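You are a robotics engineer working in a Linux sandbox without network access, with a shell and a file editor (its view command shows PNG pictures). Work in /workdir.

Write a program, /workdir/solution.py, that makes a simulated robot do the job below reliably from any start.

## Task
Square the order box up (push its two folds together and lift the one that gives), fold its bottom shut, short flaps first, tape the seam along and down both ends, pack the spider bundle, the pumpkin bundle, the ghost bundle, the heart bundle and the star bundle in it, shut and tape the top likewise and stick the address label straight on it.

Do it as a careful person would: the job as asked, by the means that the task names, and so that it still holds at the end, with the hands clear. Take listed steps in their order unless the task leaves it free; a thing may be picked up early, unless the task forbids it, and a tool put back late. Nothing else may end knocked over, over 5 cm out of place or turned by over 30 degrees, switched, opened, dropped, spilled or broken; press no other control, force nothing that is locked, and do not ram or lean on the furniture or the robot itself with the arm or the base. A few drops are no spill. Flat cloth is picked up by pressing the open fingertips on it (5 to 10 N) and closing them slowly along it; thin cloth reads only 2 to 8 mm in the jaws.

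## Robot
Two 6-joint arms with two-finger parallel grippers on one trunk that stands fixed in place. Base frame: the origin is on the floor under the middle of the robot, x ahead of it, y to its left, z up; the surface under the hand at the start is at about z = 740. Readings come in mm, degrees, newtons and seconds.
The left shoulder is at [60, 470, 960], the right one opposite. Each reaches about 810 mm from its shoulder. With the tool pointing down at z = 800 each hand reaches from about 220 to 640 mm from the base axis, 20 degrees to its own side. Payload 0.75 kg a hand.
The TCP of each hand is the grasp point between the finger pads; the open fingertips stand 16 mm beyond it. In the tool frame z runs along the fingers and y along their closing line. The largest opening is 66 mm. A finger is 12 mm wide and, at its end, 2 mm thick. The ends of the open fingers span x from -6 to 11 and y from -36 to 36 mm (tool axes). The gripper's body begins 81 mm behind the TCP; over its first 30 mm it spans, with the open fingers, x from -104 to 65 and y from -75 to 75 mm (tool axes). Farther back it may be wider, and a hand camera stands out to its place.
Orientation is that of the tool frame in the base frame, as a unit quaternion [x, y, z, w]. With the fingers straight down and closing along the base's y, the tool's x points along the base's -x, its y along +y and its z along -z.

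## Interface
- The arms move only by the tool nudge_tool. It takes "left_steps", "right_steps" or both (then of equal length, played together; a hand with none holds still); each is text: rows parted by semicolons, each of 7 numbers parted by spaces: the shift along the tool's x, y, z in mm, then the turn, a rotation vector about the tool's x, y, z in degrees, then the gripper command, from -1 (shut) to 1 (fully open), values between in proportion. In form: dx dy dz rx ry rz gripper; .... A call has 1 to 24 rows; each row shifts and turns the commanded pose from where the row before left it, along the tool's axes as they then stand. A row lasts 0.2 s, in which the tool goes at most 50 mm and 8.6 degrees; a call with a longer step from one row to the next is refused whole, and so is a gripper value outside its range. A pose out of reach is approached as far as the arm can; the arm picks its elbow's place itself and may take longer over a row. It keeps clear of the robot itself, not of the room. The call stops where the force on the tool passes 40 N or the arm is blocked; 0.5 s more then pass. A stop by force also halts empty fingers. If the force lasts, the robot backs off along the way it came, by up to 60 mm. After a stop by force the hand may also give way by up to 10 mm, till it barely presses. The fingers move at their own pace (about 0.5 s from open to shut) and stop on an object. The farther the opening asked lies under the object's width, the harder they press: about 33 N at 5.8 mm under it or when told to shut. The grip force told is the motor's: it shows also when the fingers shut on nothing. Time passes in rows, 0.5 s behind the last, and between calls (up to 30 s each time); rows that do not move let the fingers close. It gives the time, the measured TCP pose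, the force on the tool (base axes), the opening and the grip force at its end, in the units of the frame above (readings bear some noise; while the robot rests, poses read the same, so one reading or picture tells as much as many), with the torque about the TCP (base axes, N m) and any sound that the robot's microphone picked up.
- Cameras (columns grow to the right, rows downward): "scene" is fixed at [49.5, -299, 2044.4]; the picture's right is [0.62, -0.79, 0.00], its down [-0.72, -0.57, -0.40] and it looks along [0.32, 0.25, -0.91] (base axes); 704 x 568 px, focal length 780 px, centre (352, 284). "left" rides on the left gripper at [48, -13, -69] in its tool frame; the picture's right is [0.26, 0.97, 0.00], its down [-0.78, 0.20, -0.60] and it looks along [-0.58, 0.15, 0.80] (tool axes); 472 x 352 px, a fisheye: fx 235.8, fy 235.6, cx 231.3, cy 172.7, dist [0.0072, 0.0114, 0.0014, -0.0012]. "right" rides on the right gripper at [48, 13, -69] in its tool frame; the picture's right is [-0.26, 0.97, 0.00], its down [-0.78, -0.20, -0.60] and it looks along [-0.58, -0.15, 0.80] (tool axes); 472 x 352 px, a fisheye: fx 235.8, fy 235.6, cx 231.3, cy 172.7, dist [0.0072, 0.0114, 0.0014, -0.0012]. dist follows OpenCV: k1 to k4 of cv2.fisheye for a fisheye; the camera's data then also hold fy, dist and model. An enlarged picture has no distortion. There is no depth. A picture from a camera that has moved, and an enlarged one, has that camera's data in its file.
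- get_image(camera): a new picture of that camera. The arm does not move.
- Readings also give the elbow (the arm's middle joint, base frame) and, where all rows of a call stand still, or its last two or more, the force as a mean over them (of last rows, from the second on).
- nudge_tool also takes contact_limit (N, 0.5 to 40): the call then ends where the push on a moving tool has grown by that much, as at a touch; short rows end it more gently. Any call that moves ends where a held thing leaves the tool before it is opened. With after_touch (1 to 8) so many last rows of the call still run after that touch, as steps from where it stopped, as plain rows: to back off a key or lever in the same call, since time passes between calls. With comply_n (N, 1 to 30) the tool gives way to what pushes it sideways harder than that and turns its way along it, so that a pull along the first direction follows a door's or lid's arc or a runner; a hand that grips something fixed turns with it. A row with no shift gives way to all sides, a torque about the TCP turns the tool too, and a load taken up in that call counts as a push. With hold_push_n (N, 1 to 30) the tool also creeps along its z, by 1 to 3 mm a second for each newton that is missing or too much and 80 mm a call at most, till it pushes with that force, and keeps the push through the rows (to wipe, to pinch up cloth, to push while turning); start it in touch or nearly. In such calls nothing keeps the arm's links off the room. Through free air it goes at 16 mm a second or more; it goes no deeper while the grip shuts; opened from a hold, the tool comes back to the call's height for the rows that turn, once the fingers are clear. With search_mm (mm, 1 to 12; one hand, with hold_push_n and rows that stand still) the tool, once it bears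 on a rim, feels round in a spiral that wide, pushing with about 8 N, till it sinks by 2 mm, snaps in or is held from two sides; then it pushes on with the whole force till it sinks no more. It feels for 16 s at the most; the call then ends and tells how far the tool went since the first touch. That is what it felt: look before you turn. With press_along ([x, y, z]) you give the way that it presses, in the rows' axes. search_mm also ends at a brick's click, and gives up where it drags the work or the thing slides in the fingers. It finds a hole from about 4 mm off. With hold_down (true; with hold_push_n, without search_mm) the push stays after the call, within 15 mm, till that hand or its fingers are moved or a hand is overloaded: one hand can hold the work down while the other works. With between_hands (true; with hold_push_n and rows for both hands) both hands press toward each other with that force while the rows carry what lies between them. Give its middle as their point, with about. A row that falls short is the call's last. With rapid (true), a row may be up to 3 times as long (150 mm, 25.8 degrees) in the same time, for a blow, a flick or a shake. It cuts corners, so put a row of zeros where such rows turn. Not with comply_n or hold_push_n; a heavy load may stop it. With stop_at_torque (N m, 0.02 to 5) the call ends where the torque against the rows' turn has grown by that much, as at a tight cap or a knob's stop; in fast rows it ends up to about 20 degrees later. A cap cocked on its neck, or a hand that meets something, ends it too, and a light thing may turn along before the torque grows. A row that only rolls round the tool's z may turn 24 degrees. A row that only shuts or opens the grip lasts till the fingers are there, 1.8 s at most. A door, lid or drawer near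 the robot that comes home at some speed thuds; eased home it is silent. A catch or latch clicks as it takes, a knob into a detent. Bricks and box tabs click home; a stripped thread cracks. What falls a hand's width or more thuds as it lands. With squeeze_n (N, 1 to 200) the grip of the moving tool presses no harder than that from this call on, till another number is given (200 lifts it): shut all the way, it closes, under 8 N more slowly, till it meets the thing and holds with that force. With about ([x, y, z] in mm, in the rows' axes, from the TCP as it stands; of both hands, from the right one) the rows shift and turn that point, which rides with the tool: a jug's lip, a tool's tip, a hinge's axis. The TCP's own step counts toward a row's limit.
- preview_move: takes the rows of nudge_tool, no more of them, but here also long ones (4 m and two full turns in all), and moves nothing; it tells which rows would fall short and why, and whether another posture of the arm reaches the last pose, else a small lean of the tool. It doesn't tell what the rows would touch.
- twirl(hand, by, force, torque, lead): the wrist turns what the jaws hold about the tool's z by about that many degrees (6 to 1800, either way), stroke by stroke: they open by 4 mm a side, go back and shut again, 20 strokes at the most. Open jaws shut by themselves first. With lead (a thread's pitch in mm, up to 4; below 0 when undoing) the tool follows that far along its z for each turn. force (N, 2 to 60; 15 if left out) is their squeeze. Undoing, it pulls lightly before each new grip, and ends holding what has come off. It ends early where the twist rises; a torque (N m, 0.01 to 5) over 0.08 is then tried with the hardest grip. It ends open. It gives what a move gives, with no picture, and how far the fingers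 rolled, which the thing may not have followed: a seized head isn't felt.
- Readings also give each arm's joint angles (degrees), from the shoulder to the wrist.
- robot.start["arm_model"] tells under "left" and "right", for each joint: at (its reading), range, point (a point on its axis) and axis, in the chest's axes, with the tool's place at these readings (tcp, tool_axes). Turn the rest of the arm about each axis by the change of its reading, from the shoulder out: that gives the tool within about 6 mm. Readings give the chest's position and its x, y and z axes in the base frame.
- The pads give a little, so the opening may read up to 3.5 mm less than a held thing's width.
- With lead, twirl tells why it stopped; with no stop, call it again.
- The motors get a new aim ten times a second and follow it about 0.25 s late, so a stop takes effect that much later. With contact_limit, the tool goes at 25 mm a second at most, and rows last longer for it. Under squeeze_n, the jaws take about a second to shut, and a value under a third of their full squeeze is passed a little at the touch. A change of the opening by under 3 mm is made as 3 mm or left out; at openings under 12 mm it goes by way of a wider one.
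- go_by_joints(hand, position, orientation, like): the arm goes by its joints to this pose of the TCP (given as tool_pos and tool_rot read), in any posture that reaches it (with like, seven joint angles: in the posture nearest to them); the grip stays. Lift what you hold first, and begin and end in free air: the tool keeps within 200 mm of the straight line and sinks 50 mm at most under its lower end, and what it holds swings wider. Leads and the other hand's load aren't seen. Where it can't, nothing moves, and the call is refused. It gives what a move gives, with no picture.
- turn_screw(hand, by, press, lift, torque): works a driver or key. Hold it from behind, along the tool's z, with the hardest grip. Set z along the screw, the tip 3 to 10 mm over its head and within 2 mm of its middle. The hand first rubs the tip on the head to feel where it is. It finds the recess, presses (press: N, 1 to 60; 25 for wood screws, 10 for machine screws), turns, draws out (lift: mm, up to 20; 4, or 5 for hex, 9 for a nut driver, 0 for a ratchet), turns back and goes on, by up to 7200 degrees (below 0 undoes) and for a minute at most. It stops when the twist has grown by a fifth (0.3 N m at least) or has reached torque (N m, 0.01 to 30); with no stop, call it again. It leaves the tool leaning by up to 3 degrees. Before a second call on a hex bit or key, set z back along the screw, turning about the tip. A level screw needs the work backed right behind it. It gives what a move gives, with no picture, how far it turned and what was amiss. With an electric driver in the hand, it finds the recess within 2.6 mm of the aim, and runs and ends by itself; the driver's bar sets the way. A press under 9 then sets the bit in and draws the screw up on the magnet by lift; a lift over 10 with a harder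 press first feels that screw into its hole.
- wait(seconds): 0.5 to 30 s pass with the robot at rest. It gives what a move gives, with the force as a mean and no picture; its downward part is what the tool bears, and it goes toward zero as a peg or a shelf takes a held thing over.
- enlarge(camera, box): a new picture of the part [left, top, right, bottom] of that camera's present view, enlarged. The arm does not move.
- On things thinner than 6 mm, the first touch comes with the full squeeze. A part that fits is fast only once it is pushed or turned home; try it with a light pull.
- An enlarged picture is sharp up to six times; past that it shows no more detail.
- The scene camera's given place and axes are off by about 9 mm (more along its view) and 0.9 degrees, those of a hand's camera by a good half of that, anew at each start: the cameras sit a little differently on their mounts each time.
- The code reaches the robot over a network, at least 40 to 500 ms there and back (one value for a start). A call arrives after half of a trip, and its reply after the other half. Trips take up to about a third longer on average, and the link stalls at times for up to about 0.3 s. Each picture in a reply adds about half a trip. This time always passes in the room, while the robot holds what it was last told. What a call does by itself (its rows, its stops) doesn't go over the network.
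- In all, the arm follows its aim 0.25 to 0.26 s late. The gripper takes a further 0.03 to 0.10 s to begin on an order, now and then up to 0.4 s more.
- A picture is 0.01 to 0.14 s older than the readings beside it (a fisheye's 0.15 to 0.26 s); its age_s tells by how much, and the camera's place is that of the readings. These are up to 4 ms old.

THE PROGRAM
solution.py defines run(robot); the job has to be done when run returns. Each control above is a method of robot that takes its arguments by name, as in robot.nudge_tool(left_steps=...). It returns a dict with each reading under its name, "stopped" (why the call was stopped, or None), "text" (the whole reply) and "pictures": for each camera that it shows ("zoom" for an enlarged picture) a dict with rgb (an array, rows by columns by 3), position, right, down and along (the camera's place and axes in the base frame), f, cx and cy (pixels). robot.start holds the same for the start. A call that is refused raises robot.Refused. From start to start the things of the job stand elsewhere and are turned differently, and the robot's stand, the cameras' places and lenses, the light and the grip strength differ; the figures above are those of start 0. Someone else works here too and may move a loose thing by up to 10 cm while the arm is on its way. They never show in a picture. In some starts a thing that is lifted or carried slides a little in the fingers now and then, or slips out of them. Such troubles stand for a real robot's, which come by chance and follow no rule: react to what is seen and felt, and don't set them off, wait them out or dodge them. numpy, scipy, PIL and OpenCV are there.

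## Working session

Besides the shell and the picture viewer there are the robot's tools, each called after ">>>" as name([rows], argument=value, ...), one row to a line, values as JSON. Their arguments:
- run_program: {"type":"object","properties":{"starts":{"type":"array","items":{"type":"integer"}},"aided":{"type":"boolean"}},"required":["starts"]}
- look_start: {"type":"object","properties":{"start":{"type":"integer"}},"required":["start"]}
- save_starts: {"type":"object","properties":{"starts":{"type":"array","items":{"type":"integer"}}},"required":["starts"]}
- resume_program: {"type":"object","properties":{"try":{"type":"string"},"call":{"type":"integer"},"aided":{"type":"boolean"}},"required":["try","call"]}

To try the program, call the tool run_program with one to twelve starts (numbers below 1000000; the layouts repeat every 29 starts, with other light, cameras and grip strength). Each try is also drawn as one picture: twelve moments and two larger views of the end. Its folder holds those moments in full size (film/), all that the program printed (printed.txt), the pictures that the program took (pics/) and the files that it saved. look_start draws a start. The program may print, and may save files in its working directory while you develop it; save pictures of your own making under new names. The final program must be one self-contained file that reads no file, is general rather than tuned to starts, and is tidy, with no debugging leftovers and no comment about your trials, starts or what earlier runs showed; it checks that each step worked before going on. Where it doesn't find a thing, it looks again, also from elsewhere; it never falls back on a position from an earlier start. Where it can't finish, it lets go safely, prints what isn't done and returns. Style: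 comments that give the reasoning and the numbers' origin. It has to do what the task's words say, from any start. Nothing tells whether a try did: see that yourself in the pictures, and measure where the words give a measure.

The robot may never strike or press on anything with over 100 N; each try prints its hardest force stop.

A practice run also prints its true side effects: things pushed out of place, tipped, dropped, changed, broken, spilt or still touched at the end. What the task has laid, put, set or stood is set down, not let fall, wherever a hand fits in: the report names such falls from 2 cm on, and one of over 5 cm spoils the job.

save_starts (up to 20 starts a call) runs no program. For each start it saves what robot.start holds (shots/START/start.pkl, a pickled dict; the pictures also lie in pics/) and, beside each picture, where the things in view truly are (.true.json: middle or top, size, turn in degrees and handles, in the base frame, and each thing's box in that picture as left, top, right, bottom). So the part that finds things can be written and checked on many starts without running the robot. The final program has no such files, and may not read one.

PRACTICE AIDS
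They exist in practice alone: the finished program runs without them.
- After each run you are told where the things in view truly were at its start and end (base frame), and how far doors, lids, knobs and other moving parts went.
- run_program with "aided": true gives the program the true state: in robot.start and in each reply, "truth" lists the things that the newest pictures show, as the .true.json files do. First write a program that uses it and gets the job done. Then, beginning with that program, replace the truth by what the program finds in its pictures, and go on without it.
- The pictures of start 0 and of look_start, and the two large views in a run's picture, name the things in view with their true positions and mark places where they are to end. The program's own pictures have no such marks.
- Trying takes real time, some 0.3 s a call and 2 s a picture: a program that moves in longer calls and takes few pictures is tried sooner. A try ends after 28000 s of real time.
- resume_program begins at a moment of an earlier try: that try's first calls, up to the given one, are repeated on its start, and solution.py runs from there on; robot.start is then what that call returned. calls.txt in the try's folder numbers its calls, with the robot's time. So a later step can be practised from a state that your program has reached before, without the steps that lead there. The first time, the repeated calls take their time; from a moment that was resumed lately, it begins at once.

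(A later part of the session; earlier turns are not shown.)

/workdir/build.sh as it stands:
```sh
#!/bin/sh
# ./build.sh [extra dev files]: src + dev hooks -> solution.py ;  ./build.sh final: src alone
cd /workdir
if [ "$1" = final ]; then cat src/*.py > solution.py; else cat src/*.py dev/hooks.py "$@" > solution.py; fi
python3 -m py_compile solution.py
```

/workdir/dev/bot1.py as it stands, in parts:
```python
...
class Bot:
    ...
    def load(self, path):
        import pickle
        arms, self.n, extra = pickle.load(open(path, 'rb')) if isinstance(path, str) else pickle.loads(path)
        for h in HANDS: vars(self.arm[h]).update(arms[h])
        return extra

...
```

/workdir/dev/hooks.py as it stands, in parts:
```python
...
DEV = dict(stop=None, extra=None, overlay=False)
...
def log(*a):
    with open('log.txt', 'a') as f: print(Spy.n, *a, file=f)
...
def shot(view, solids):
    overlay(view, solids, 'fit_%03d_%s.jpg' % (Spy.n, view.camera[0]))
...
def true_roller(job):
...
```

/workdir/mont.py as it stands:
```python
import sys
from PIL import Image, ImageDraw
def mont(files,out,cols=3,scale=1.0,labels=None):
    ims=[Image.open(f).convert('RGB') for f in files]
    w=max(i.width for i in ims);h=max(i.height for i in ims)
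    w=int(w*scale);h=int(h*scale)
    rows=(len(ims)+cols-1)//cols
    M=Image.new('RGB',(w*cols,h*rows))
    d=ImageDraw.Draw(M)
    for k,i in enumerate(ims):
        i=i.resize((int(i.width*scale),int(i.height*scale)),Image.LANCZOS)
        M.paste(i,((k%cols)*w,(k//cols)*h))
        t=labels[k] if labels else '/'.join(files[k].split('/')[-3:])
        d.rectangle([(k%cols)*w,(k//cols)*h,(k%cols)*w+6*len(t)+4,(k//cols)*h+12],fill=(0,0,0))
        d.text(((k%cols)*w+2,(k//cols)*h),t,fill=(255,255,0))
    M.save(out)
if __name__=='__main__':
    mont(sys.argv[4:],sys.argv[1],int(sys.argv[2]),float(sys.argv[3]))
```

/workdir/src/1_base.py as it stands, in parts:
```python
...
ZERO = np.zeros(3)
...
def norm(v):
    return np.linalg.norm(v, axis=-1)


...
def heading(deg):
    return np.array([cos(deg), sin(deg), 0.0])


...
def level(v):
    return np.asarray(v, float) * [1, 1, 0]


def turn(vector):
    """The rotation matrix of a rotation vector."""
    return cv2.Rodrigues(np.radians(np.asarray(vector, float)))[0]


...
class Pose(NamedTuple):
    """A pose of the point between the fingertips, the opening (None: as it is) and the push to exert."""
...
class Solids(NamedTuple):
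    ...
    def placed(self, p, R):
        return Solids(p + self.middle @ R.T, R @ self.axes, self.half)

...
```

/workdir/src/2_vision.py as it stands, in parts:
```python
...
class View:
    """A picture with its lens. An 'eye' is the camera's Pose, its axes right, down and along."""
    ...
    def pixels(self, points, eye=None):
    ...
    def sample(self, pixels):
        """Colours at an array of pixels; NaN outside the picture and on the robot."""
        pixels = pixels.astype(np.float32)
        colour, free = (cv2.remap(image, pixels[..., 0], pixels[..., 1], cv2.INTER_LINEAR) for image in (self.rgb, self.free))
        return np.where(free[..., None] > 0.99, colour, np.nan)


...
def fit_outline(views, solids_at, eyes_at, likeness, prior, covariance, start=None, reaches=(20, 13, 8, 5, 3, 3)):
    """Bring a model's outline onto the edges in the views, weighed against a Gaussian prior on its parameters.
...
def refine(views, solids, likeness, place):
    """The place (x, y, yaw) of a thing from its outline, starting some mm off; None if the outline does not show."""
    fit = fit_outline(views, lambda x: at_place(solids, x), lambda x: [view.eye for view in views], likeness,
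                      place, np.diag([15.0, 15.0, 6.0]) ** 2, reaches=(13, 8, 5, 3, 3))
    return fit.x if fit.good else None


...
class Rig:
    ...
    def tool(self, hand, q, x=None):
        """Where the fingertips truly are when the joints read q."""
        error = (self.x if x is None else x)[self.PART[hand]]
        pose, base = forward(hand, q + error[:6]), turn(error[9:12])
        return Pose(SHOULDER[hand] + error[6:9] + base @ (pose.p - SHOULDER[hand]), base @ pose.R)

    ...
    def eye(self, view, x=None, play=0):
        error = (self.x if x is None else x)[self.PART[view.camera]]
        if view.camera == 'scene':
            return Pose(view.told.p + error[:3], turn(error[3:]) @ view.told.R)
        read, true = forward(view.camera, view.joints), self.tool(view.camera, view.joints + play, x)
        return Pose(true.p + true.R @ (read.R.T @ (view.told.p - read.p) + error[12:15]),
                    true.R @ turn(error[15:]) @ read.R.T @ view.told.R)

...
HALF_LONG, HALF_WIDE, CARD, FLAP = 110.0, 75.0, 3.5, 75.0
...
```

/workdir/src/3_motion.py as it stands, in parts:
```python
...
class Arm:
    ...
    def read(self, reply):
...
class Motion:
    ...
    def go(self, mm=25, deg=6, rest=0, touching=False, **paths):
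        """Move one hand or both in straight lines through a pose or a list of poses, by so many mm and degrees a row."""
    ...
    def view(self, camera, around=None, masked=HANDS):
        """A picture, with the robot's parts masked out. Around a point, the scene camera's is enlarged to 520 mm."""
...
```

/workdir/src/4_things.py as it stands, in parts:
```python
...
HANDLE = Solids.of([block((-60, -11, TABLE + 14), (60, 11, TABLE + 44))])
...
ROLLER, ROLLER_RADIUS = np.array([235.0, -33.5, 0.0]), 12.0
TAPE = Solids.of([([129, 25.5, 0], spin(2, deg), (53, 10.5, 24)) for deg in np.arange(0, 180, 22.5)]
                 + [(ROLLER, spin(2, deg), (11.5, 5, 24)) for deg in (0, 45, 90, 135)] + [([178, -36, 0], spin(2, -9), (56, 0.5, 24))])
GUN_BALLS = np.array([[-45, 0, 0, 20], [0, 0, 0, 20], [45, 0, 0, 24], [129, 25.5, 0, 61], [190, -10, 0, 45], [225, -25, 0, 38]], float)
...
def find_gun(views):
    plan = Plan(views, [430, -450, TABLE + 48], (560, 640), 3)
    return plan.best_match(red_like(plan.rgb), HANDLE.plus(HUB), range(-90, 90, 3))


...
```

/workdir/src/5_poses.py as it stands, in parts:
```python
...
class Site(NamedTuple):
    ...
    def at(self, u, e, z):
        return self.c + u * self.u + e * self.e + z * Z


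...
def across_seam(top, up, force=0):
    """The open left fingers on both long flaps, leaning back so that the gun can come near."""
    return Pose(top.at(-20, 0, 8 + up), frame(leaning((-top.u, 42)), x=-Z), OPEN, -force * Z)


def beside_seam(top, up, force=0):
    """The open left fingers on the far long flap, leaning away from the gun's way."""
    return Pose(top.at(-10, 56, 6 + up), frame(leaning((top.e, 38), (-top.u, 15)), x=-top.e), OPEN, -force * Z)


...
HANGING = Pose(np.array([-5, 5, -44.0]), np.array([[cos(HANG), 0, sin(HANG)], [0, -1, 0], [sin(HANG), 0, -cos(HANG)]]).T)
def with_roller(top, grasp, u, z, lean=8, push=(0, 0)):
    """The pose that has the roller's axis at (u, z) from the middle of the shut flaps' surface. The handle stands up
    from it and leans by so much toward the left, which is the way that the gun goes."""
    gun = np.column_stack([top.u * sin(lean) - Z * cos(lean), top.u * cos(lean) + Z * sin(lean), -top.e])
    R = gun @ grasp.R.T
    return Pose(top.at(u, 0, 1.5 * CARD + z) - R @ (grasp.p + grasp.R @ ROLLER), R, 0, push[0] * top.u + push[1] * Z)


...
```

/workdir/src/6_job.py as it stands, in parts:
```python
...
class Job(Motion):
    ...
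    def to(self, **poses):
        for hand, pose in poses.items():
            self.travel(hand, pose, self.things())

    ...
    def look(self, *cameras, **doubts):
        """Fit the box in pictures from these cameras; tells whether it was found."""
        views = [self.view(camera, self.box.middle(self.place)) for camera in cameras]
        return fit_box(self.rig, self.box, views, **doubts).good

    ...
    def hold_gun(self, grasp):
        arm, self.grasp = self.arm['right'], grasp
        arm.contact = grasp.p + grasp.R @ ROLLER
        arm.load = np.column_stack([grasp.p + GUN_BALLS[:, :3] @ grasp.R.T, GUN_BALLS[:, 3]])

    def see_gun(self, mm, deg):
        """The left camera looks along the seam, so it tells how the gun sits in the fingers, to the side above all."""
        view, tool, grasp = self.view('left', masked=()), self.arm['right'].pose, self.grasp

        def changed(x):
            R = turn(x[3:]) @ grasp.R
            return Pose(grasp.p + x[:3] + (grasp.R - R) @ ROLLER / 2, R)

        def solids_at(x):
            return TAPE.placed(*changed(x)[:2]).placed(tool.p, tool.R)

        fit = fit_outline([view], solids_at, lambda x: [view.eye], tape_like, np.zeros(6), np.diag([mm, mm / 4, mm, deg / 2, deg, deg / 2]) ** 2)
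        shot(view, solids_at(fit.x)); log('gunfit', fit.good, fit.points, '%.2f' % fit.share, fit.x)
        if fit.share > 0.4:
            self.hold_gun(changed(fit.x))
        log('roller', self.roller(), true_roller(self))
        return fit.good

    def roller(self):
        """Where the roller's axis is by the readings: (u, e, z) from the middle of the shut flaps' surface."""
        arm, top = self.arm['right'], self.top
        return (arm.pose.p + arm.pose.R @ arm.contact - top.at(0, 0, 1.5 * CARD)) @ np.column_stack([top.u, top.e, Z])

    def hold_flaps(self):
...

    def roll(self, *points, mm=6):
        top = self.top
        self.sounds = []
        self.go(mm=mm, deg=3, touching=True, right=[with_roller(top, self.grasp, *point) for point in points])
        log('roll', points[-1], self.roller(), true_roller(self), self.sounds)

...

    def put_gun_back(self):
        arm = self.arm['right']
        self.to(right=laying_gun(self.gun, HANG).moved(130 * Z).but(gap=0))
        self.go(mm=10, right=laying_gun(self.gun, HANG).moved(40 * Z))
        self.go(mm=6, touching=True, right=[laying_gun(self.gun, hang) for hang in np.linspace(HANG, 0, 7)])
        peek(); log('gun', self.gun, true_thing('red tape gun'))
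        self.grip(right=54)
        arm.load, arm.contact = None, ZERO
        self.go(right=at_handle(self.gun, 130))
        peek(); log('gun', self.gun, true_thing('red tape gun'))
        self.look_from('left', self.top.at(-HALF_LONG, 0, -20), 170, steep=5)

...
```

View /workdir/v/a.png

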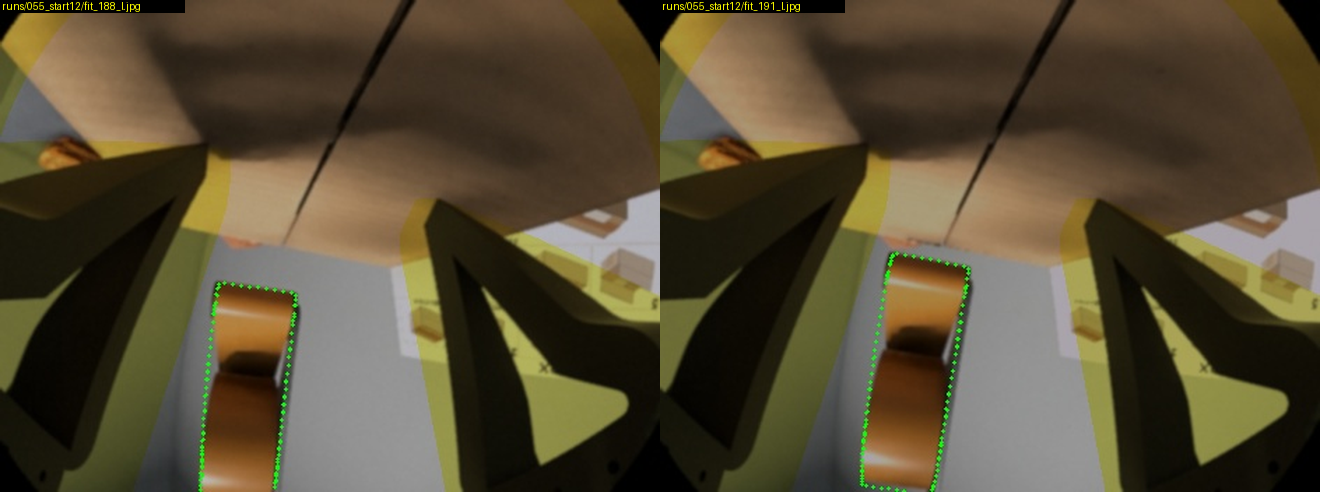

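```bash
cd /workdir && python3 - <<'E'
s=open('src/6_job.py').read()
a=s.index("    def see_gun(self, mm, deg):"); b=s.index("    def roller(self):")
s=s[:a]+'''    def see_gun(self, mm, deg):
        """Measure how the gun sits in the fingers. The left camera looks along the seam, the scene camera across it."""
        arm, grasp = self.arm['right'], self.grasp
        tool, load, arm.load = arm.pose, arm.load, None
        views = [self.view('left', masked=()), self.view('scene', tool.p + tool.R @ arm.contact)]
        arm.load = load

        def changed(x):
            R = turn(x[3:]) @ grasp.R
            return Pose(grasp.p + x[:3] + (grasp.R - R) @ ROLLER / 4, R)

        def solids_at(x):
            return TAPE.placed(*changed(x)[:2]).placed(tool.p, tool.R)

        fit = fit_outline(views, solids_at, lambda x: [view.eye for view in views], tape_like, np.zeros(6),
                          np.diag([mm, mm / 2, mm, deg, deg, deg]) ** 2)
        [shot(view, solids_at(fit.x)) for view in views]; log('gunfit', fit.good, fit.points, '%.2f' % fit.share, fit.x)
        if fit.share > 0.3:
            self.hold_gun(changed(fit.x))
        log('roller', self.roller(), true_roller(self))
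        return fit.good

'''+s[b:]
a=s.index("    def roll(self, *points, mm=6):"); b=s.index("    def put_gun_back(self):")
s=s[:a]+'''    def roll(self, u, z, lean=8, push=(0, 0)):
        """Bring the roller's axis there. The tape's pull and the joints' friction put it off by up to 15 mm, which
        the readings show; so the aim is corrected, except in the direction in which the roller presses."""
        self.sounds = []
        for _ in range(2):
            top = self.top._replace(c=self.top.at(*self.drift))
            self.go(mm=6, deg=3, touching=True, right=with_roller(top, self.grasp, u, z, lean, push))
            miss = (self.roller() - [u, 2, z]) * [not push[0], 1, not push[1]]
            self.drift = np.clip(self.drift - 0.7 * miss, -20, 20)
            if norm(miss) < 5:
                break
        log('roll', (u, z, lean, push), self.roller(), self.drift, true_roller(self), self.sounds)

    def tape_start(self):
        self.hold_gun(HANGING)
        self.drift = ZERO
        self.to(right=with_roller(self.top, self.grasp, 110, 70))
        self.go(right=with_roller(self.top, self.grasp, 100, 35))
        self.see_gun(9, 4)
        self.go(right=with_roller(self.top, self.grasp, 100, 28))
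        self.see_gun(4, 2)
        self.go(right=[with_roller(self.top, self.grasp, u, z) for u, z in ((150, 30), (145, -50))])

    def tape_first(self):
        wall = HALF_LONG + CARD + ROLLER_RADIUS
        self.roll(wall + 10, -58)
        for z in (-58, -30, -4):
            self.roll(wall, z, push=(-5, 0))
        self.roll(wall, 28)
        self.roll(88, 28)
        self.see_gun(4, 3)
        self.roll(88, 12, push=(0, -5))
        self.roll(52, 12, push=(0, -5))

    def tape_rest(self):
        top = self.top
        self.go(mm=10, touching=True, left=[across_seam(top, 0), across_seam(top, 45)])
        self.go(left=beside_seam(top, 40))
        self.go(mm=8, touching=True, left=[beside_seam(top, 0), beside_seam(top, 0, 17)])
        self.look('left', 'scene', moved=(6, 2), flaps=1)
        for u, lean in ((10, 8), (-30, 15), (-70, 25), (-102, 35)):
            self.roll(u, 12, lean, (0, -5))

    def tape_end(self):
        wall = HALF_LONG + CARD + ROLLER_RADIUS
        self.roll(-112, 20, 50)
        self.roll(-wall - 8, 16, 62)
        self.roll(-wall - 6, -8, 66)
        for z in (-8, -30, -52):
            self.roll(-wall, z, 66, (5, 0))
        self.view('scene', self.top.c)

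    def tape_cut(self):
        wall = HALF_LONG + CARD + ROLLER_RADIUS
        top = self.top
        for lean in (52, 42, 34):
            self.roll(-wall, -52, lean, (3, 0))
        self.roll(-wall - 30, -50, 30)
        self.roll(-wall - 100, -10, 20)
        self.roll(-wall - 70, 70)
        self.go(mm=10, left=[beside_seam(top, 0), beside_seam(top, 60)])

'''+s[b:]
open('src/6_job.py','w').write(s)
E
cat > dev/s.py <<'E'
DEV['stop']=15
E
./build.sh dev/s.py
```

```text
(no output)
```

>>> resume_program(try="055_start12", call=184, aided=true)

```text
start 12: the program ran to its end; ended at 467 s after 94 calls; force stops 0; side effects: none; picture: runs/056_start12/film.png
truly, at the start (base frame, mm): order box middle [480.0, -113.0, 742.0], turned -96.0 degrees; spider bundle middle [350.0, 157.0, 769.0], turned 104.0 degrees; order box inside top [440.0, -109.0, 818.0], turned -96.0 degrees; pumpkin bundle middle [450.0, 133.0, 769.0], turned 104.0 degrees; ghost bundle middle [428.0, 224.0, 769.0], turned 104.0 degrees; heart bundle middle [543.0, 155.0, 769.0], turned 104.0 degrees; star bundle middle [520.0, 246.0, 769.0], turned 104.0 degrees; address label middle [610.0, -295.0, 815.0], turned -96.0 degrees; order picking board middle [442.0, 179.0, 747.0], turned 104.0 degrees; order box left bottom flap middle [404.0, -70.0, 748.0], turned to 0.0 degrees (shut 90.0, open 0.0); order box front bottom flap middle [396.0, -105.0, 742.0], turned to 0.0 degrees (shut 90.0, open 0.0); order box left wall middle [483.0, -78.0, 748.0], turned to 2.0 degrees (shut 90.0, open 0.0); order box back bottom flap middle [381.0, -254.0, 751.0], turned to 0.0 degrees (shut 90.0, open 0.0); order box right bottom flap middle [382.0, -289.0, 744.0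], turned to -0.0 degrees (shut 90.0, open 0.0); order box back wall middle [465.0, -262.0, 751.0], turned to 178.0 degrees (shut 90.0, open 0.0); order box left top flap middle [563.0, -86.0, 748.0], turned to 0.0 degrees (shut 90.0, open 0.0)
truly, at the end (base frame, mm): order box middle [300.0, -143.0, 861.0], turned -39.0 degrees; spider bundle middle [350.0, 157.0, 769.0], turned 104.0 degrees; order box inside top [348.0, -83.0, 901.0], turned -39.0 degrees; pumpkin bundle middle [450.0, 133.0, 769.0], turned 104.0 degrees; ghost bundle middle [428.0, 224.0, 769.0], turned 104.0 degrees; heart bundle middle [543.0, 155.0, 769.0], turned 104.0 degrees; star bundle middle [520.0, 246.0, 769.0], turned 104.0 degrees; address label middle [610.0, -295.0, 815.0], turned -96.0 degrees; order box left bottom flap middle [290.0, -35.0, 903.0], turned to 90.0 degrees (shut 90.0, open 0.0); order box left wall middle [260.0, -12.0, 861.0], turned to 91.6 degrees (shut 90.0, open 0.0); order box back bottom flap middle [369.0, -51.0, 907.0], turned to 90.3 degrees (shut 90.0, open 0.0); order box front bottom flap middle [324.0, -113.0, 907.0], turned to 89.8 degrees (shut 90.0, open 0.0); red tape gun middle [473.0, -465.0, 769.0], turned 5.0 degrees; order box back wall middle [393.0, -21.0, 861.0], turned to 88.4 degrees (shut 90.0, open 0.0); order box left top flap middle [260.0, -12.0, 782.0], turned to -0.0 degrees (shut 90.0, open 0.0); order box right bottom flap middle [403.0, -129.0, 903.0], turned to 90.0 degrees (shut 90.0, open 0.0)
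truly, parts that move: order box left bottom flap turns from 90 (shut) to 0 (open) degrees: 0 at the start, 0 to 90 on the way, 90 at the end; order box front bottom flap turns from 90 (shut) to 0 (open) degrees: 0 at the start, 0 to 90.3 on the way, 89.8 at the end; order box left wall turns from 90 (shut) to 0 (open) degrees: 2 at the start, 2 to 91.6 on the way, 91.6 at the end; order box back bottom flap turns from 90 (shut) to 0 (open) degrees: 0 at the start, -2.8 to 90.3 on the way, 90.3 at the end; order box right bottom flap turns from 90 (shut) to 0 (open) degrees: -0 at the start, -0 to 137.9 on the way, 90 at the end; order box back wall turns from 90 (shut) to 0 (open) degrees: 178 at the start, 87.6 to 178 on the way, 88.4 at the end; order box left top flap turns from 90 (shut) to 0 (open) degrees: 0 at the start, 0 to 0 on the way, -0 at the end; order box right wall turns from 90 (shut) to 0 (open) degrees: 84.7 at the start, 84.4 to 92.4 on the way, 91.6 at the end
mismatch [ 0.  -0.1  0.1] 345.5
184 resumed /workdir/runs/055_start12/state_184_345.5.pkl
11@195 12@218 13@233 14@250 15@266 16@278
```

```bash
cd /workdir && ./lg 056 200 'zzz' | grep -E 'roll \(|fit|FAIL|STOP|stand |=====|roller|gun \[' | sed 's/ boxoff \[[^]]*\]//' | cut -c1-170
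```

```text
184 ===== 10 t0
189 gunfit False 188 0.30 [-5.6 -10.2 -5. 1.2 1.9 1.1]
190 roller [108.5 -5.6 39.2] true [100.9 -7.1 37.2]
193 gunfit False 171 0.36 [-0.3 -0.1 -0.2 1.2 0.9 0.5]
194 roller [101.2 -2.9 27.4] true [91.5 0.9 26. ]
195 ===== 11 t1
198 roll (135.5, -58, 8, (0, 0)) [137.2 0.6 -61.2] [-2.5 1.8 -1.1] true [130.3 0.5 -63.3] []
201 roll (125.5, -58, 8, (-5, 0)) [115.1 -1.1 -59.3] [-2.5 5. 3.3] true [123.4 -0.9 -61.4] []
203 roll (125.5, -30, 8, (-5, 0)) [114.6 2.5 -34.6] [-2.5 4.6 6.5] true [124.7 4.9 -37.4] []
205 roll (125.5, -4, 8, (-5, 0)) [114.5 3.2 -4.8] [-2.5 3.8 7.1] true [124. 5.5 -7.4] []
208 roll (125.5, 28, 8, (0, 0)) [124.9 2.4 27.1] [-0.2 1.5 3.7] true [123.5 2.7 23.3] ['rip']
210 roll (88, 28, 8, (0, 0)) [87.5 2. 26.8] [0.1 1.5 4.5] true [85.9 3.3 23.3] []
212 gunfit False 284 0.45 [2.4 0.2 2.5 3.8 -0.3 0.8]
213 roller [94.3 4.5 23.4] true [85.1 2.7 23.3]
215 roll (88, 12, 8, (0, -5)) [89.4 -2.8 10.7] [-0.8 4.8 4.5] true [79.3 -5.3 11.5] ['rip']
217 roll (52, 12, 8, (0, -5)) [54.1 -2.2 11.2] [-2.3 7.8 4.5] true [45.5 -4.4 11.3] ['rip']
218 ===== 12 t2
223 fit l+s ok 159 0.92 s3 [349.6 -81.1 -39.3] shear 92 [90. 90. 90. 90.] | true front [300. -144. 861.] yaw -39.0 tilt 90 bb=90 b=88 fb=90 lb=90 l=92 rb=90
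225 roll (10, 12, 8, (0, -5)) [9.6 1.8 11.3] [-2. 7.9 4.5] true [-1.9 2.5 11.4] ['rip']
227 roll (-30, 12, 15, (0, -5)) [-30.7 3.9 12.8] [-1.5 6.6 4.5] true [-43.3 5.1 11.6] ['rip']
229 roll (-70, 12, 25, (0, -5)) [-71.6 4.4 14.7] [-0.4 4.9 4.5] true [-84.1 6.7 12.2] ['rip, rip']
232 roll (-102, 12, 35, (0, -5)) [-110. -2.9 -8.3] [13.5 9.5 4.5] true [-128.5 -3. -15.6] ['rip']
233 ===== 13 t3
236 roll (-112, 20, 50, (0, 0)) [-107. 4.5 19.9] [5.1 2.6 7.6] true [-124.6 3.1 7.6] []
238 roll (-133.5, 16, 62, (0, 0)) [-132.7 4.4 13. ] [4.6 0.9 9.6] true [-149.2 4.1 -2.6] []
240 roll (-131.5, -8, 66, (0, 0)) [-130.8 1.6 -11.1] [4.1 1.2 11.8] true [-144.9 1.6 -26.8] []
243 roll (-125.5, -8, 66, (5, 0)) [-111.7 -0.2 -4.5] [4.1 5.6 12.7] true [-128. 0.4 -23.5] []
246 roll (-125.5, -30, 66, (5, 0)) [-111.7 1.4 -27.7] [4.1 7. 6.4] true [-128.6 -0.5 -47.5] []
248 roll (-125.5, -52, 66, (5, 0)) [-111.9 1.6 -51.9] [4.1 7.3 6.3] true [-127.8 0.4 -71.6] []
250 ===== 14 cut
253 roll (-125.5, -52, 52, (3, 0)) [-111.3 1.4 -51.8] [4.1 7.3 10.7] true [-129.7 0.4 -66.7] []
255 roll (-125.5, -52, 42, (3, 0)) [-110.5 1.9 -52.3] [4.1 7.4 10.9] true [-133.6 0.6 -65.6] []
257 roll (-125.5, -52, 34, (3, 0)) [-114.7 1.6 -50.9] [4.1 7.7 10.1] true [-138.2 0.4 -61.2] ['snap']
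260 roll (-155.5, -50, 30, (0, 0)) [-156.6 2.9 -53.8] [4.5 5. 9.6] true [-183. 2.8 -62.7] []
263 roll (-225.5, -10, 20, (0, 0)) [-224.9 1.4 -13.3] [3.4 3.6 8.5] true [-250.4 -0.7 -19.6] []
265 roll (-195.5, 70, 8, (0, 0)) [-194.8 4. 69.4] [2.9 2.2 8.9] true [-220.8 3.2 69. ] []
266 ===== 15 back
272 gun [377.3 -491. 5.2] ([473.0, -464.0, 770.0], [[382.0, -490.0, 771.0]], 5.0, 1)
275 gun [377.3 -491. 5.2] ([473.0, -465.0, 769.0], [[381.0, -491.0, 769.0]], 5.0, 0)
```

```bash
cd /workdir && ls runs/056_start12/pics | tail -8 | tr '\n' ' '; python3 mont.py v/a.png 2 1.0 $(ls runs/056_start12/pics/*left.png | tail -1) runs/056_start12/fit_193_s.jpg runs/056_start12/fit_212_s.jpg runs/056_start12/film/11_*
```

```text
304_scene.json 304_scene.png 312_scene.json 312_scene.png 315_scene.json 315_scene.png 317_left.json 317_left.png 
```

View /workdir/v/a.png

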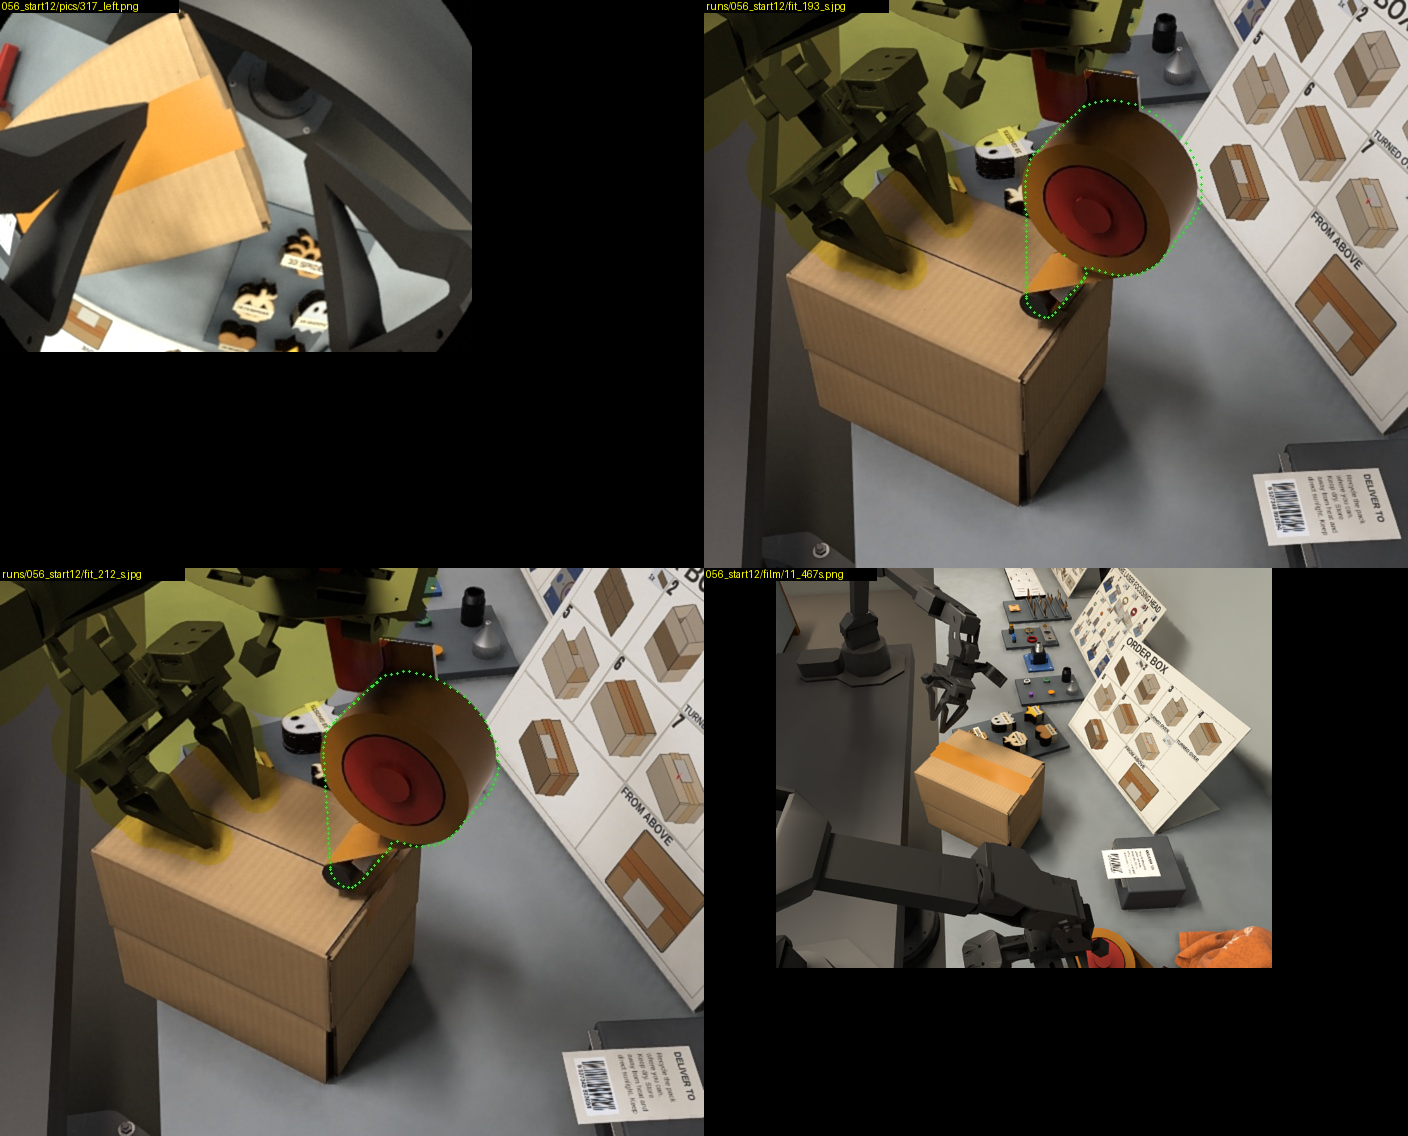

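```bash
cd /workdir && cat > dev/q5.py <<'E'
exec(open('/workdir/dev/off.py').read())
from PIL import Image
def pic(f):
    d=json.load(open(f+'.json')); d['rgb']=np.array(Image.open(f+'.png').convert('RGB')); return d
job,T=shot(0); t=T['red tape gun']; print(t)
v=View('scene',pic('/workdir/runs/003_start0/pics/006_zoom'))
ims=[]
for z in (793,):
    h=np.array(t['handles'][0],float); u,e=heading(t['yaw']),heading(t['yaw']+90)
    i,j=np.meshgrid(np.arange(-80,270,0.25),np.arange(110,-70,-0.25))
    P=level(h)+i[...,None]*u+j[...,None]*e+z*Z
    im=(255*np.clip(np.nan_to_num(v.sample(v.pixels(P)))/255,0,1)**0.7).astype(np.uint8)
    for x in range(-80,270,10):
        for y in range(-70,111,10):
            cv2.circle(im,(int((x+80)*4),int((110-y)*4)),3 if x%50==0 and y%50==0 else 1,(0,255,0) if x or y else (0,0,255),-1)
    ims.append(im)
print((v.eye.p-h)@np.column_stack([u,e,Z]))
write(ims,1)
E
python3 dev/q5.py
```

```text
Traceback (most recent call last):
  File "/workdir/dev/q5.py", line 5, in <module>
    job,T=shot(0); t=T['red tape gun']; print(t)
                     ~^^^^^^^^^^^^^^^^
KeyError: 'red tape gun'
```

View /workdir/v/a.png

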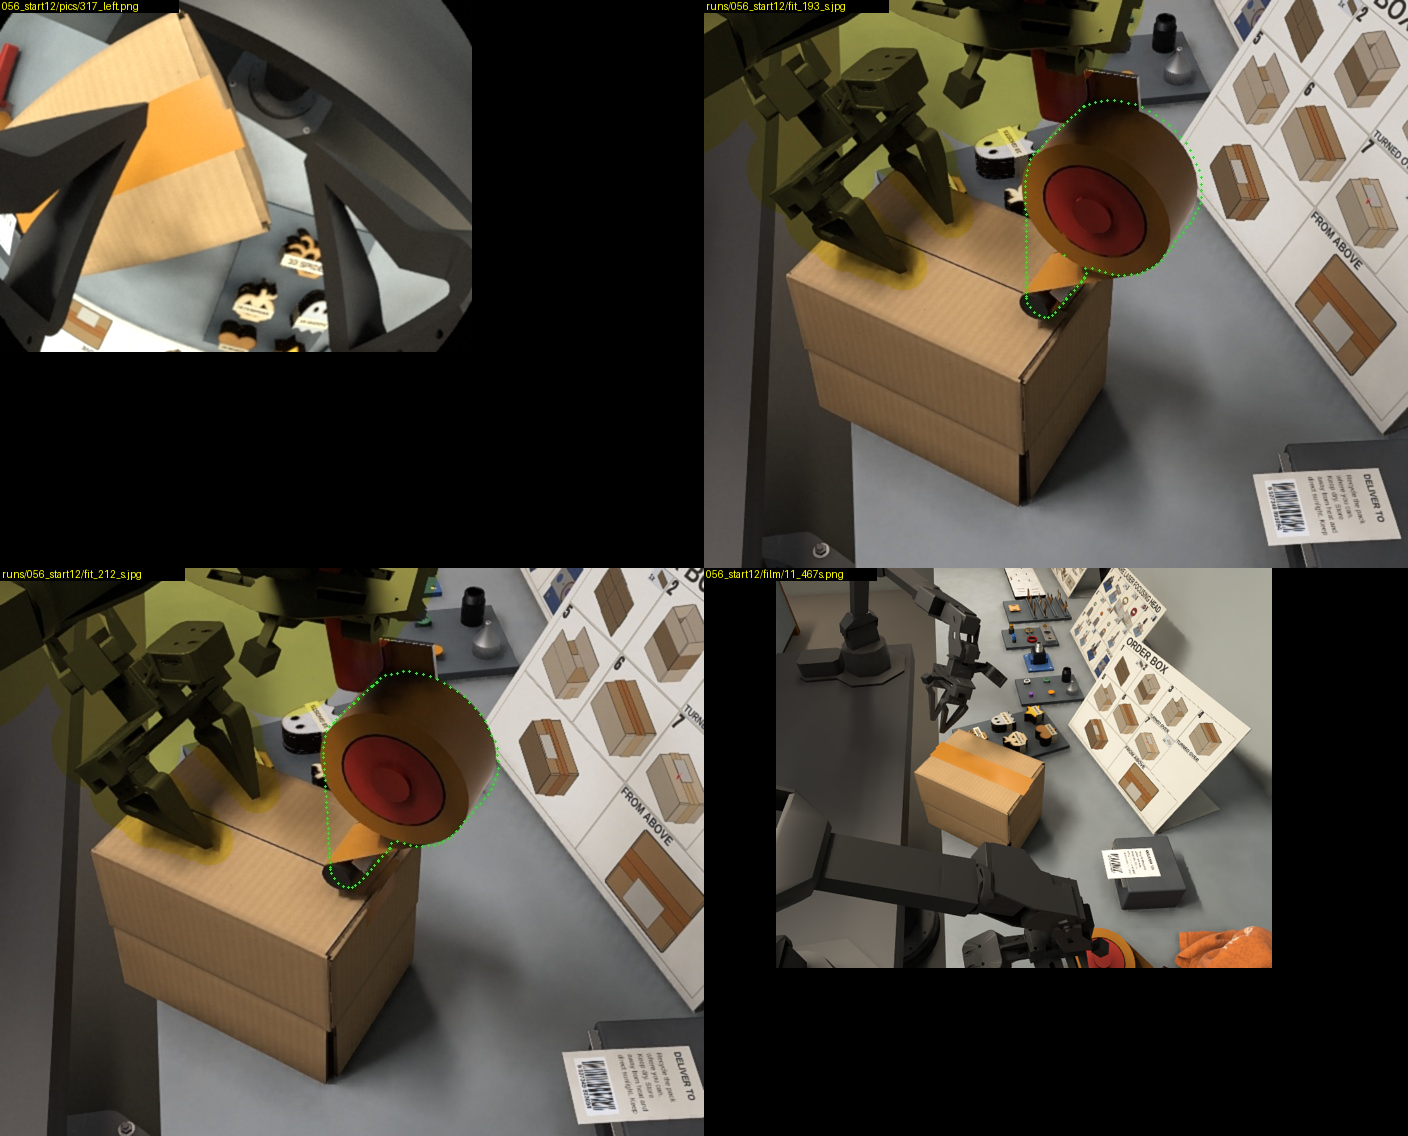

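```bash
cd /workdir && cat > dev/q5.py <<'E'
exec(open('/workdir/dev/off.py').read())
from PIL import Image
def pic(f):
    d=json.load(open(f+'.json')); d['rgb']=np.array(Image.open(f+'.png').convert('RGB')); return d
v=View('scene',pic('/workdir/runs/003_start0/pics/006_zoom'))
g,_=find_gun([v]); g=refine([v],HANDLE,red_like,g); print(g)
ims=[]
for z in (793,):
    h=np.array([*g[:2],0]); u,e=heading(g[2]),heading(g[2]+90)
    i,j=np.meshgrid(np.arange(-80,270,0.3),np.arange(100,-70,-0.3))
    P=level(h)+i[...,None]*u+j[...,None]*e+z*Z
    im=(255*np.clip(np.nan_to_num(v.sample(v.pixels(P)))/255,0,1)**0.7).astype(np.uint8)
    for x in range(-80,270,10):
        for y in range(-70,101,10):
            cv2.circle(im,(int((x+80)/.3),int((100-y)/.3)),3 if x%50==0 and y%50==0 else 1,(0,255,0) if x or y else (0,0,255),-1)
    ims.append(im)
print((v.eye.p-h)@np.column_stack([u,e,Z]))
write(ims,1)
E
python3 dev/q5.py
```

```text
[ 318.7 -407.9    1.3]
[-266.7  115.  2044.4]
```

View /workdir/v/a.png

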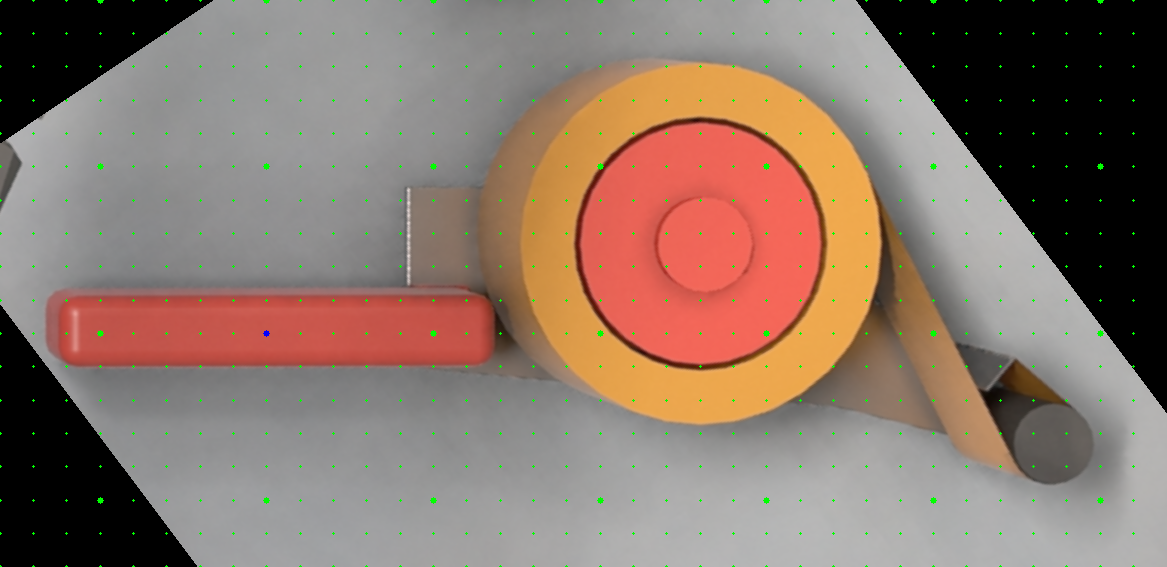

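```bash
cd /workdir && sed -i 's/ + \[(\[178, -36, 0\], spin(2, -9), (56, 0.5, 24))\])/ + [([202.7, 2.7, 0], spin(2, -61.7), (47, 0.5, 24))])/; s/\[129, 25.5, 0\], spin(2, deg), (53, 10.5, 24)/[129.5, 26.5, 0], spin(2, deg), (53, 10.5, 24)/' src/4_things.py && grep -n '^TAPE' -A1 src/4_things.py; echo "DEV['stop']=16" > dev/s.py; ./build.sh dev/s.py
```

```text
25:TAPE = Solids.of([([129.5, 26.5, 0], spin(2, deg), (53, 10.5, 24)) for deg in np.arange(0, 180, 22.5)]
26-                 + [(ROLLER, spin(2, deg), (11.5, 5, 24)) for deg in (0, 45, 90, 135)] + [([202.7, 2.7, 0], spin(2, -61.7), (47, 0.5, 24))])
```

>>> resume_program(try="056_start12", call=278, aided=true)

```text
start 12: the program ran to its end; ended at 519 s after 23 calls; force stops 1, the hardest at 44 N; side effects: none; picture: runs/057_start12/film.png
truly, at the start (base frame, mm): order box middle [480.0, -113.0, 742.0], turned -96.0 degrees; spider bundle middle [350.0, 157.0, 769.0], turned 104.0 degrees; order box inside top [440.0, -109.0, 818.0], turned -96.0 degrees; pumpkin bundle middle [450.0, 133.0, 769.0], turned 104.0 degrees; ghost bundle middle [428.0, 224.0, 769.0], turned 104.0 degrees; heart bundle middle [543.0, 155.0, 769.0], turned 104.0 degrees; star bundle middle [520.0, 246.0, 769.0], turned 104.0 degrees; address label middle [610.0, -295.0, 815.0], turned -96.0 degrees; order picking board middle [442.0, 179.0, 747.0], turned 104.0 degrees; order box left bottom flap middle [404.0, -70.0, 748.0], turned to 0.0 degrees (shut 90.0, open 0.0); order box front bottom flap middle [396.0, -105.0, 742.0], turned to 0.0 degrees (shut 90.0, open 0.0); order box left wall middle [483.0, -78.0, 748.0], turned to 2.0 degrees (shut 90.0, open 0.0); order box back bottom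 flap middle [381.0, -254.0, 751.0], turned to 0.0 degrees (shut 90.0, open 0.0); order box right bottom flap middle [382.0, -289.0, 744.0], turned to -0.0 degrees (shut 90.0, open 0.0); order box back wall middle [465.0, -262.0, 751.0], turned to 178.0 degrees (shut 90.0, open 0.0); order box left top flap middle [563.0, -86.0, 748.0], turned to 0.0 degrees (shut 90.0, open 0.0)
truly, at the end (base frame, mm): order box middle [213.0, -107.0, 857.0], turned -75.0 degrees; spider bundle middle [350.0, 157.0, 769.0], turned 104.0 degrees; order box inside top [285.0, -87.0, 899.0], turned -75.0 degrees; pumpkin bundle middle [450.0, 133.0, 769.0], turned 104.0 degrees; ghost bundle middle [428.0, 225.0, 769.0], turned 104.0 degrees; heart bundle middle [542.0, 155.0, 769.0], turned 103.0 degrees; star bundle middle [520.0, 247.0, 769.0], turned 103.0 degrees; address label middle [610.0, -295.0, 815.0], turned -96.0 degrees; order box back bottom flap middle [321.0, -72.0, 906.0], turned to 90.3 degrees (shut 90.0, open 0.0); order box back wall middle [360.0, -62.0, 862.0], turned to 88.4 degrees (shut 90.0, open 0.0); order box right bottom flap middle [303.0, -156.0, 901.0], turned to 90.0 degrees (shut 90.0, open 0.0); order box right wall middle [316.0, -192.0, 860.0], turned to 91.6 degrees (shut 90.0, open 0.0); order box front bottom flap middle [248.0, -97.0, 904.0], turned to 89.7 degrees (shut 90.0, open 0.0); order box left bottom flap middle [266.0, -13.0, 901.0], turned to 90.0 degrees (shut 90.0, open 0.0); order box back top flap middle [363.0, -62.0, 778.0], turned to -1.3 degrees (shut 90.0, open 0.0); order box right top flap middle [318.0, -192.0, 780.0], turned to 0.7 degrees (shut 90.0, open 0.0)
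truly, parts that move: order box left bottom flap turns from 90 (shut) to 0 (open) degrees: 0 at the start, 0 to 90 on the way, 90 at the end; order box front bottom flap turns from 90 (shut) to 0 (open) degrees: 0 at the start, 0 to 90.3 on the way, 89.7 at the end; order box left wall turns from 90 (shut) to 0 (open) degrees: 2 at the start, 2 to 91.6 on the way, 91.6 at the end; order box back bottom flap turns from 90 (shut) to 0 (open) degrees: 0 at the start, 0 to 90.3 on the way, 90.3 at the end; order box right bottom flap turns from 90 (shut) to 0 (open) degrees: -0 at the start, -0 to 90 on the way, 90 at the end; order box back wall turns from 90 (shut) to 0 (open) degrees: 178 at the start, 88.4 to 178 on the way, 88.4 at the end; order box left top flap turns from 90 (shut) to 0 (open) degrees: 0 at the start, 0 to 0.3 on the way, 0.3 at the end; order box right wall turns from 90 (shut) to 0 (open) degrees: 91.5 at the start, 91.5 to 91.6 on the way, 91.6 at the end
mismatch [ 0.1 -0.3  0. ] 466.4
278 resumed /workdir/runs/056_start12/state_278_466.5.pkl
301 FAILED turn Stopped('stopped in row 3 (left hand): the force on the tool passed its limit at 44 N (the readings are from after the stop); the commanded pose is now the measured one') [('turn_over', 1570), ('go', 741), ('play', 1634), ('play', 764)]
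```

```bash
cd /workdir && ./lg 057 40 | cut -c1-220; ls runs/057_start12/pics | grep png | tr '\n' ' '
```

```text
278 resumed /workdir/runs/056_start12/state_278_466.5.pkl
278 ===== 16 turn
279 to/travel l [226 18 921] err [-1.3 -0.4 5.1] F [2 -4 -1] w 66 q [81 11 112 -49 37 76]
282 to/travel r [470 -181 915] err [-1.5 -0. -1. ] F [-8 -3 0] w 66 q [22 46 53 35 101 -120]
285 fit l+r+s ok 254 0.69 s2 [349.5 -81.9 -39.2] shear 92 [90. 90. 90. 90.] | true front [300. -143. 861.] yaw -39.0 tilt 90 bb=90 fb=90 lb=90 l=92 rb=90 r=92
286 turn_over l [247 0 850] err [-0.2 -2.4 4.1] F [-1 3 1] w 66 q [78 22 110 -62 29 90] | r [452 -166 846] err [0.3 -0.4 0.2] F [1 0 1] w 66 q [24 48 63 35 90 -125]
287 turn_over/settle l [248 1 846] err [0.8 -0.6 -0.1] F [-1 3 1] w 66 q [78 23 110 -63 29 91]
288 turn_over l [258 -11 846] err [-0.3 -3. 0.4] F [-14 15 1] w 66 q [77 25 107 -60 29 85] | r [435 -158 842] err [-5.4 -2.2 -4.1] F [16 -10 -2] w 66 q [25 47 67 36 88 -125]
289 peek front [297. -143. 862.] yaw -41.0 tilt 90 bb=90 fb=90 lb=90 l=92 rb=90 r=92
291 turn_over l [392 -31 917] err [-14.6 -17.4 6.7] F [-4 4 0] w 66 q [46 35 74 42 53 -76] | r [371 -234 918] err [-2.7 12.5 7.9] F [3 0 -1] w 66 q [18 1 126 55 47 -103]
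292 peek front [315. -110. 861.] yaw -60.0 tilt 90 bb=90 b=88 fb=90 lb=90 l=92 rb=90 r=92
294 turn_over l [384 -23 942] err [-7.2 -11.9 16.6] F [6 -3 6] w 65 q [37 44 89 107 75 -47] | r [358 -238 926] err [-0.4 5.9 1. ] F [3 0 -4] w 66 q [3 25 134 95 87 -71]
295 peek front [228. -78. 860.] yaw -79.0 tilt 89 bb=90 b=88 fb=90 lb=90 l=92 rb=90 r=92
297 turn_over l [392 -29 947] err [-14.7 -15.8 7. ] F [-4 3 0] w 66 q [43 32 78 55 53 93] | r [370 -236 948] err [-3.7 10.6 7.9] F [-3 -1 0] w 66 q [13 -1 128 66 53 67]
298 peek front [211. -96. 856.] yaw -76.0 tilt 88 bb=90 b=88 fb=90 lb=90 l=92 rb=90 r=92
299 turn_over l [381 -113 908] err [10.8 -30. 108.2] F [-3 9 38] w 66 q [53 38 80 80 27 83] | r [384 -302 808] err [-6. 14.8 7.6] F [-3 0 2] w 66 q [0 28 122 63 61 34]
300 peek front [214. -107. 857.] yaw -75.0 tilt 88 bb=90 b=88 fb=90 lb=90 rb=90 rt=8 r=92
301 STOP stopped in row 3 (left hand): the force on the tool passed its limit at 44 N (the readings are from after the stop); the commanded pose is now the mea
301 turn_over l [381 -110 911] err [0. 0. 0.] F [-3 3 2] w 66 q [53 38 81 81 27 82] | r [387 -307 807] err [0. 0. 0.] F [1 0 0] w 66 q [-1 28 122 63 61 34]
301 FAILED turn Stopped('stopped in row 3 (left hand): the force on the tool passed its limit at 44 N (the readings are from after the stop); the commanded pose is now the measured one') [('turn_over', 1570), (
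330_left.png 331_right.png 332_zoom.png 336_scene.png 339_scene.png 342_scene.png 345_scene.png 347_scene.png 
```

```bash
cd /workdir && python3 mont.py v/a.png 3 0.72 runs/057_start12/pics/{330_left,331_right,332_zoom,336_scene,339_scene,342_scene}.png && echo ok
```

```text
ok
```

View /workdir/v/a.png

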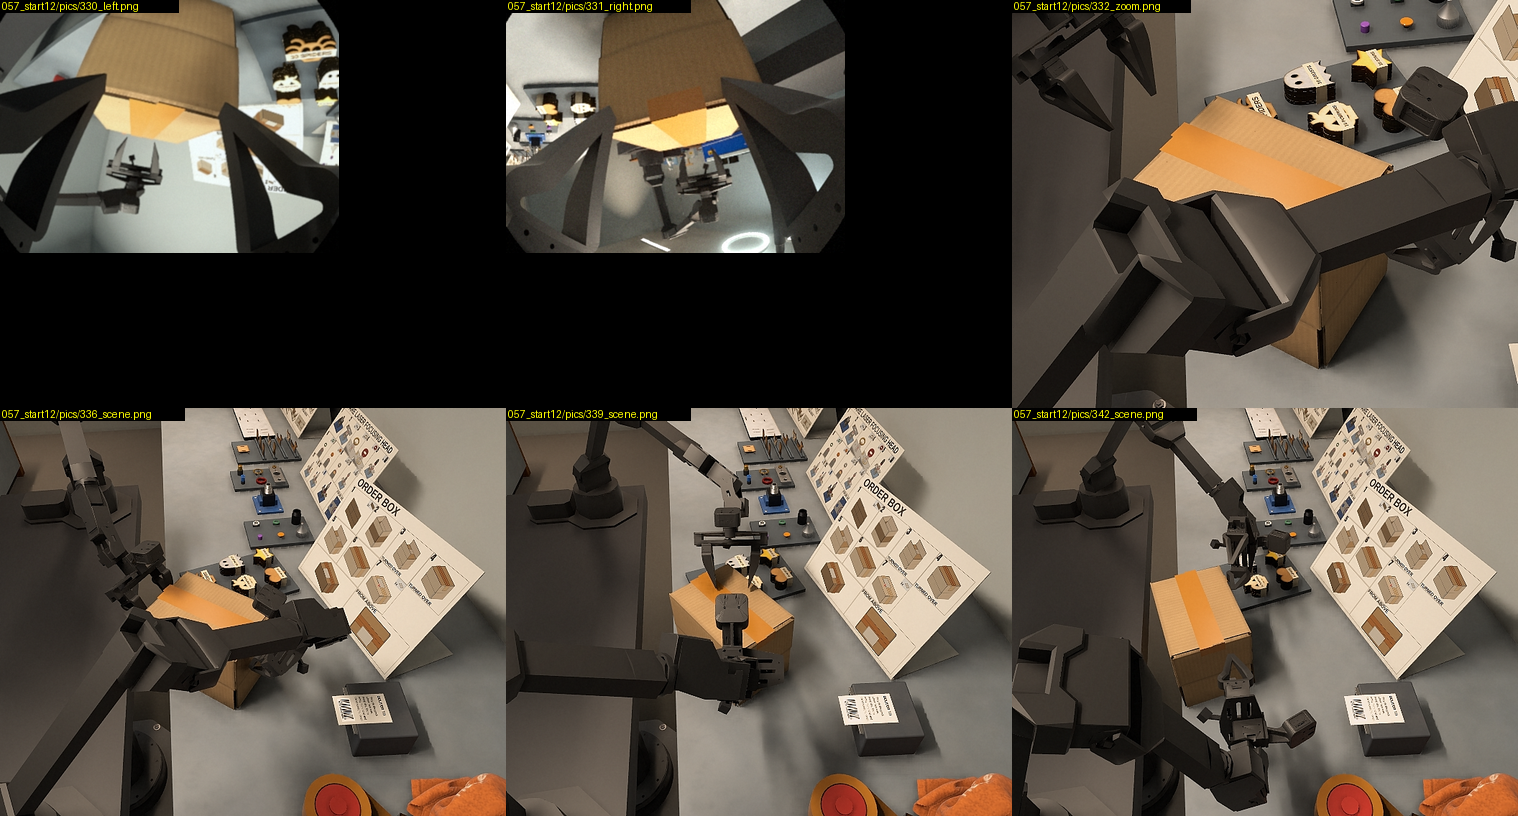

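```bash
cd /workdir
cat > dev/q8.py <<'E'
exec(open('/workdir/dev/off.py').read())
from PIL import Image
def pic(f):
    d=json.load(open(f+'.json')); d['rgb']=np.array(Image.open(f+'.png').convert('RGB')); return d
ims=[]
for f,box in (('057_start12/pics/330_left',(110,70,350,220)),('057_start12/pics/331_right',(120,70,360,220)),('057_start12/pics/342_scene',(170,200,410,430))):
    p=pic('/workdir/runs/'+f)['rgb'][box[1]:box[3],box[0]:box[2]]
    ims.append(cv2.resize((255*(p/255.)**0.8).astype(np.uint8),None,fx=2.2,fy=2.2,interpolation=cv2.INTER_CUBIC))
write(ims,3)
E
python3 dev/q8.py && echo ok
```

```text
ok
```

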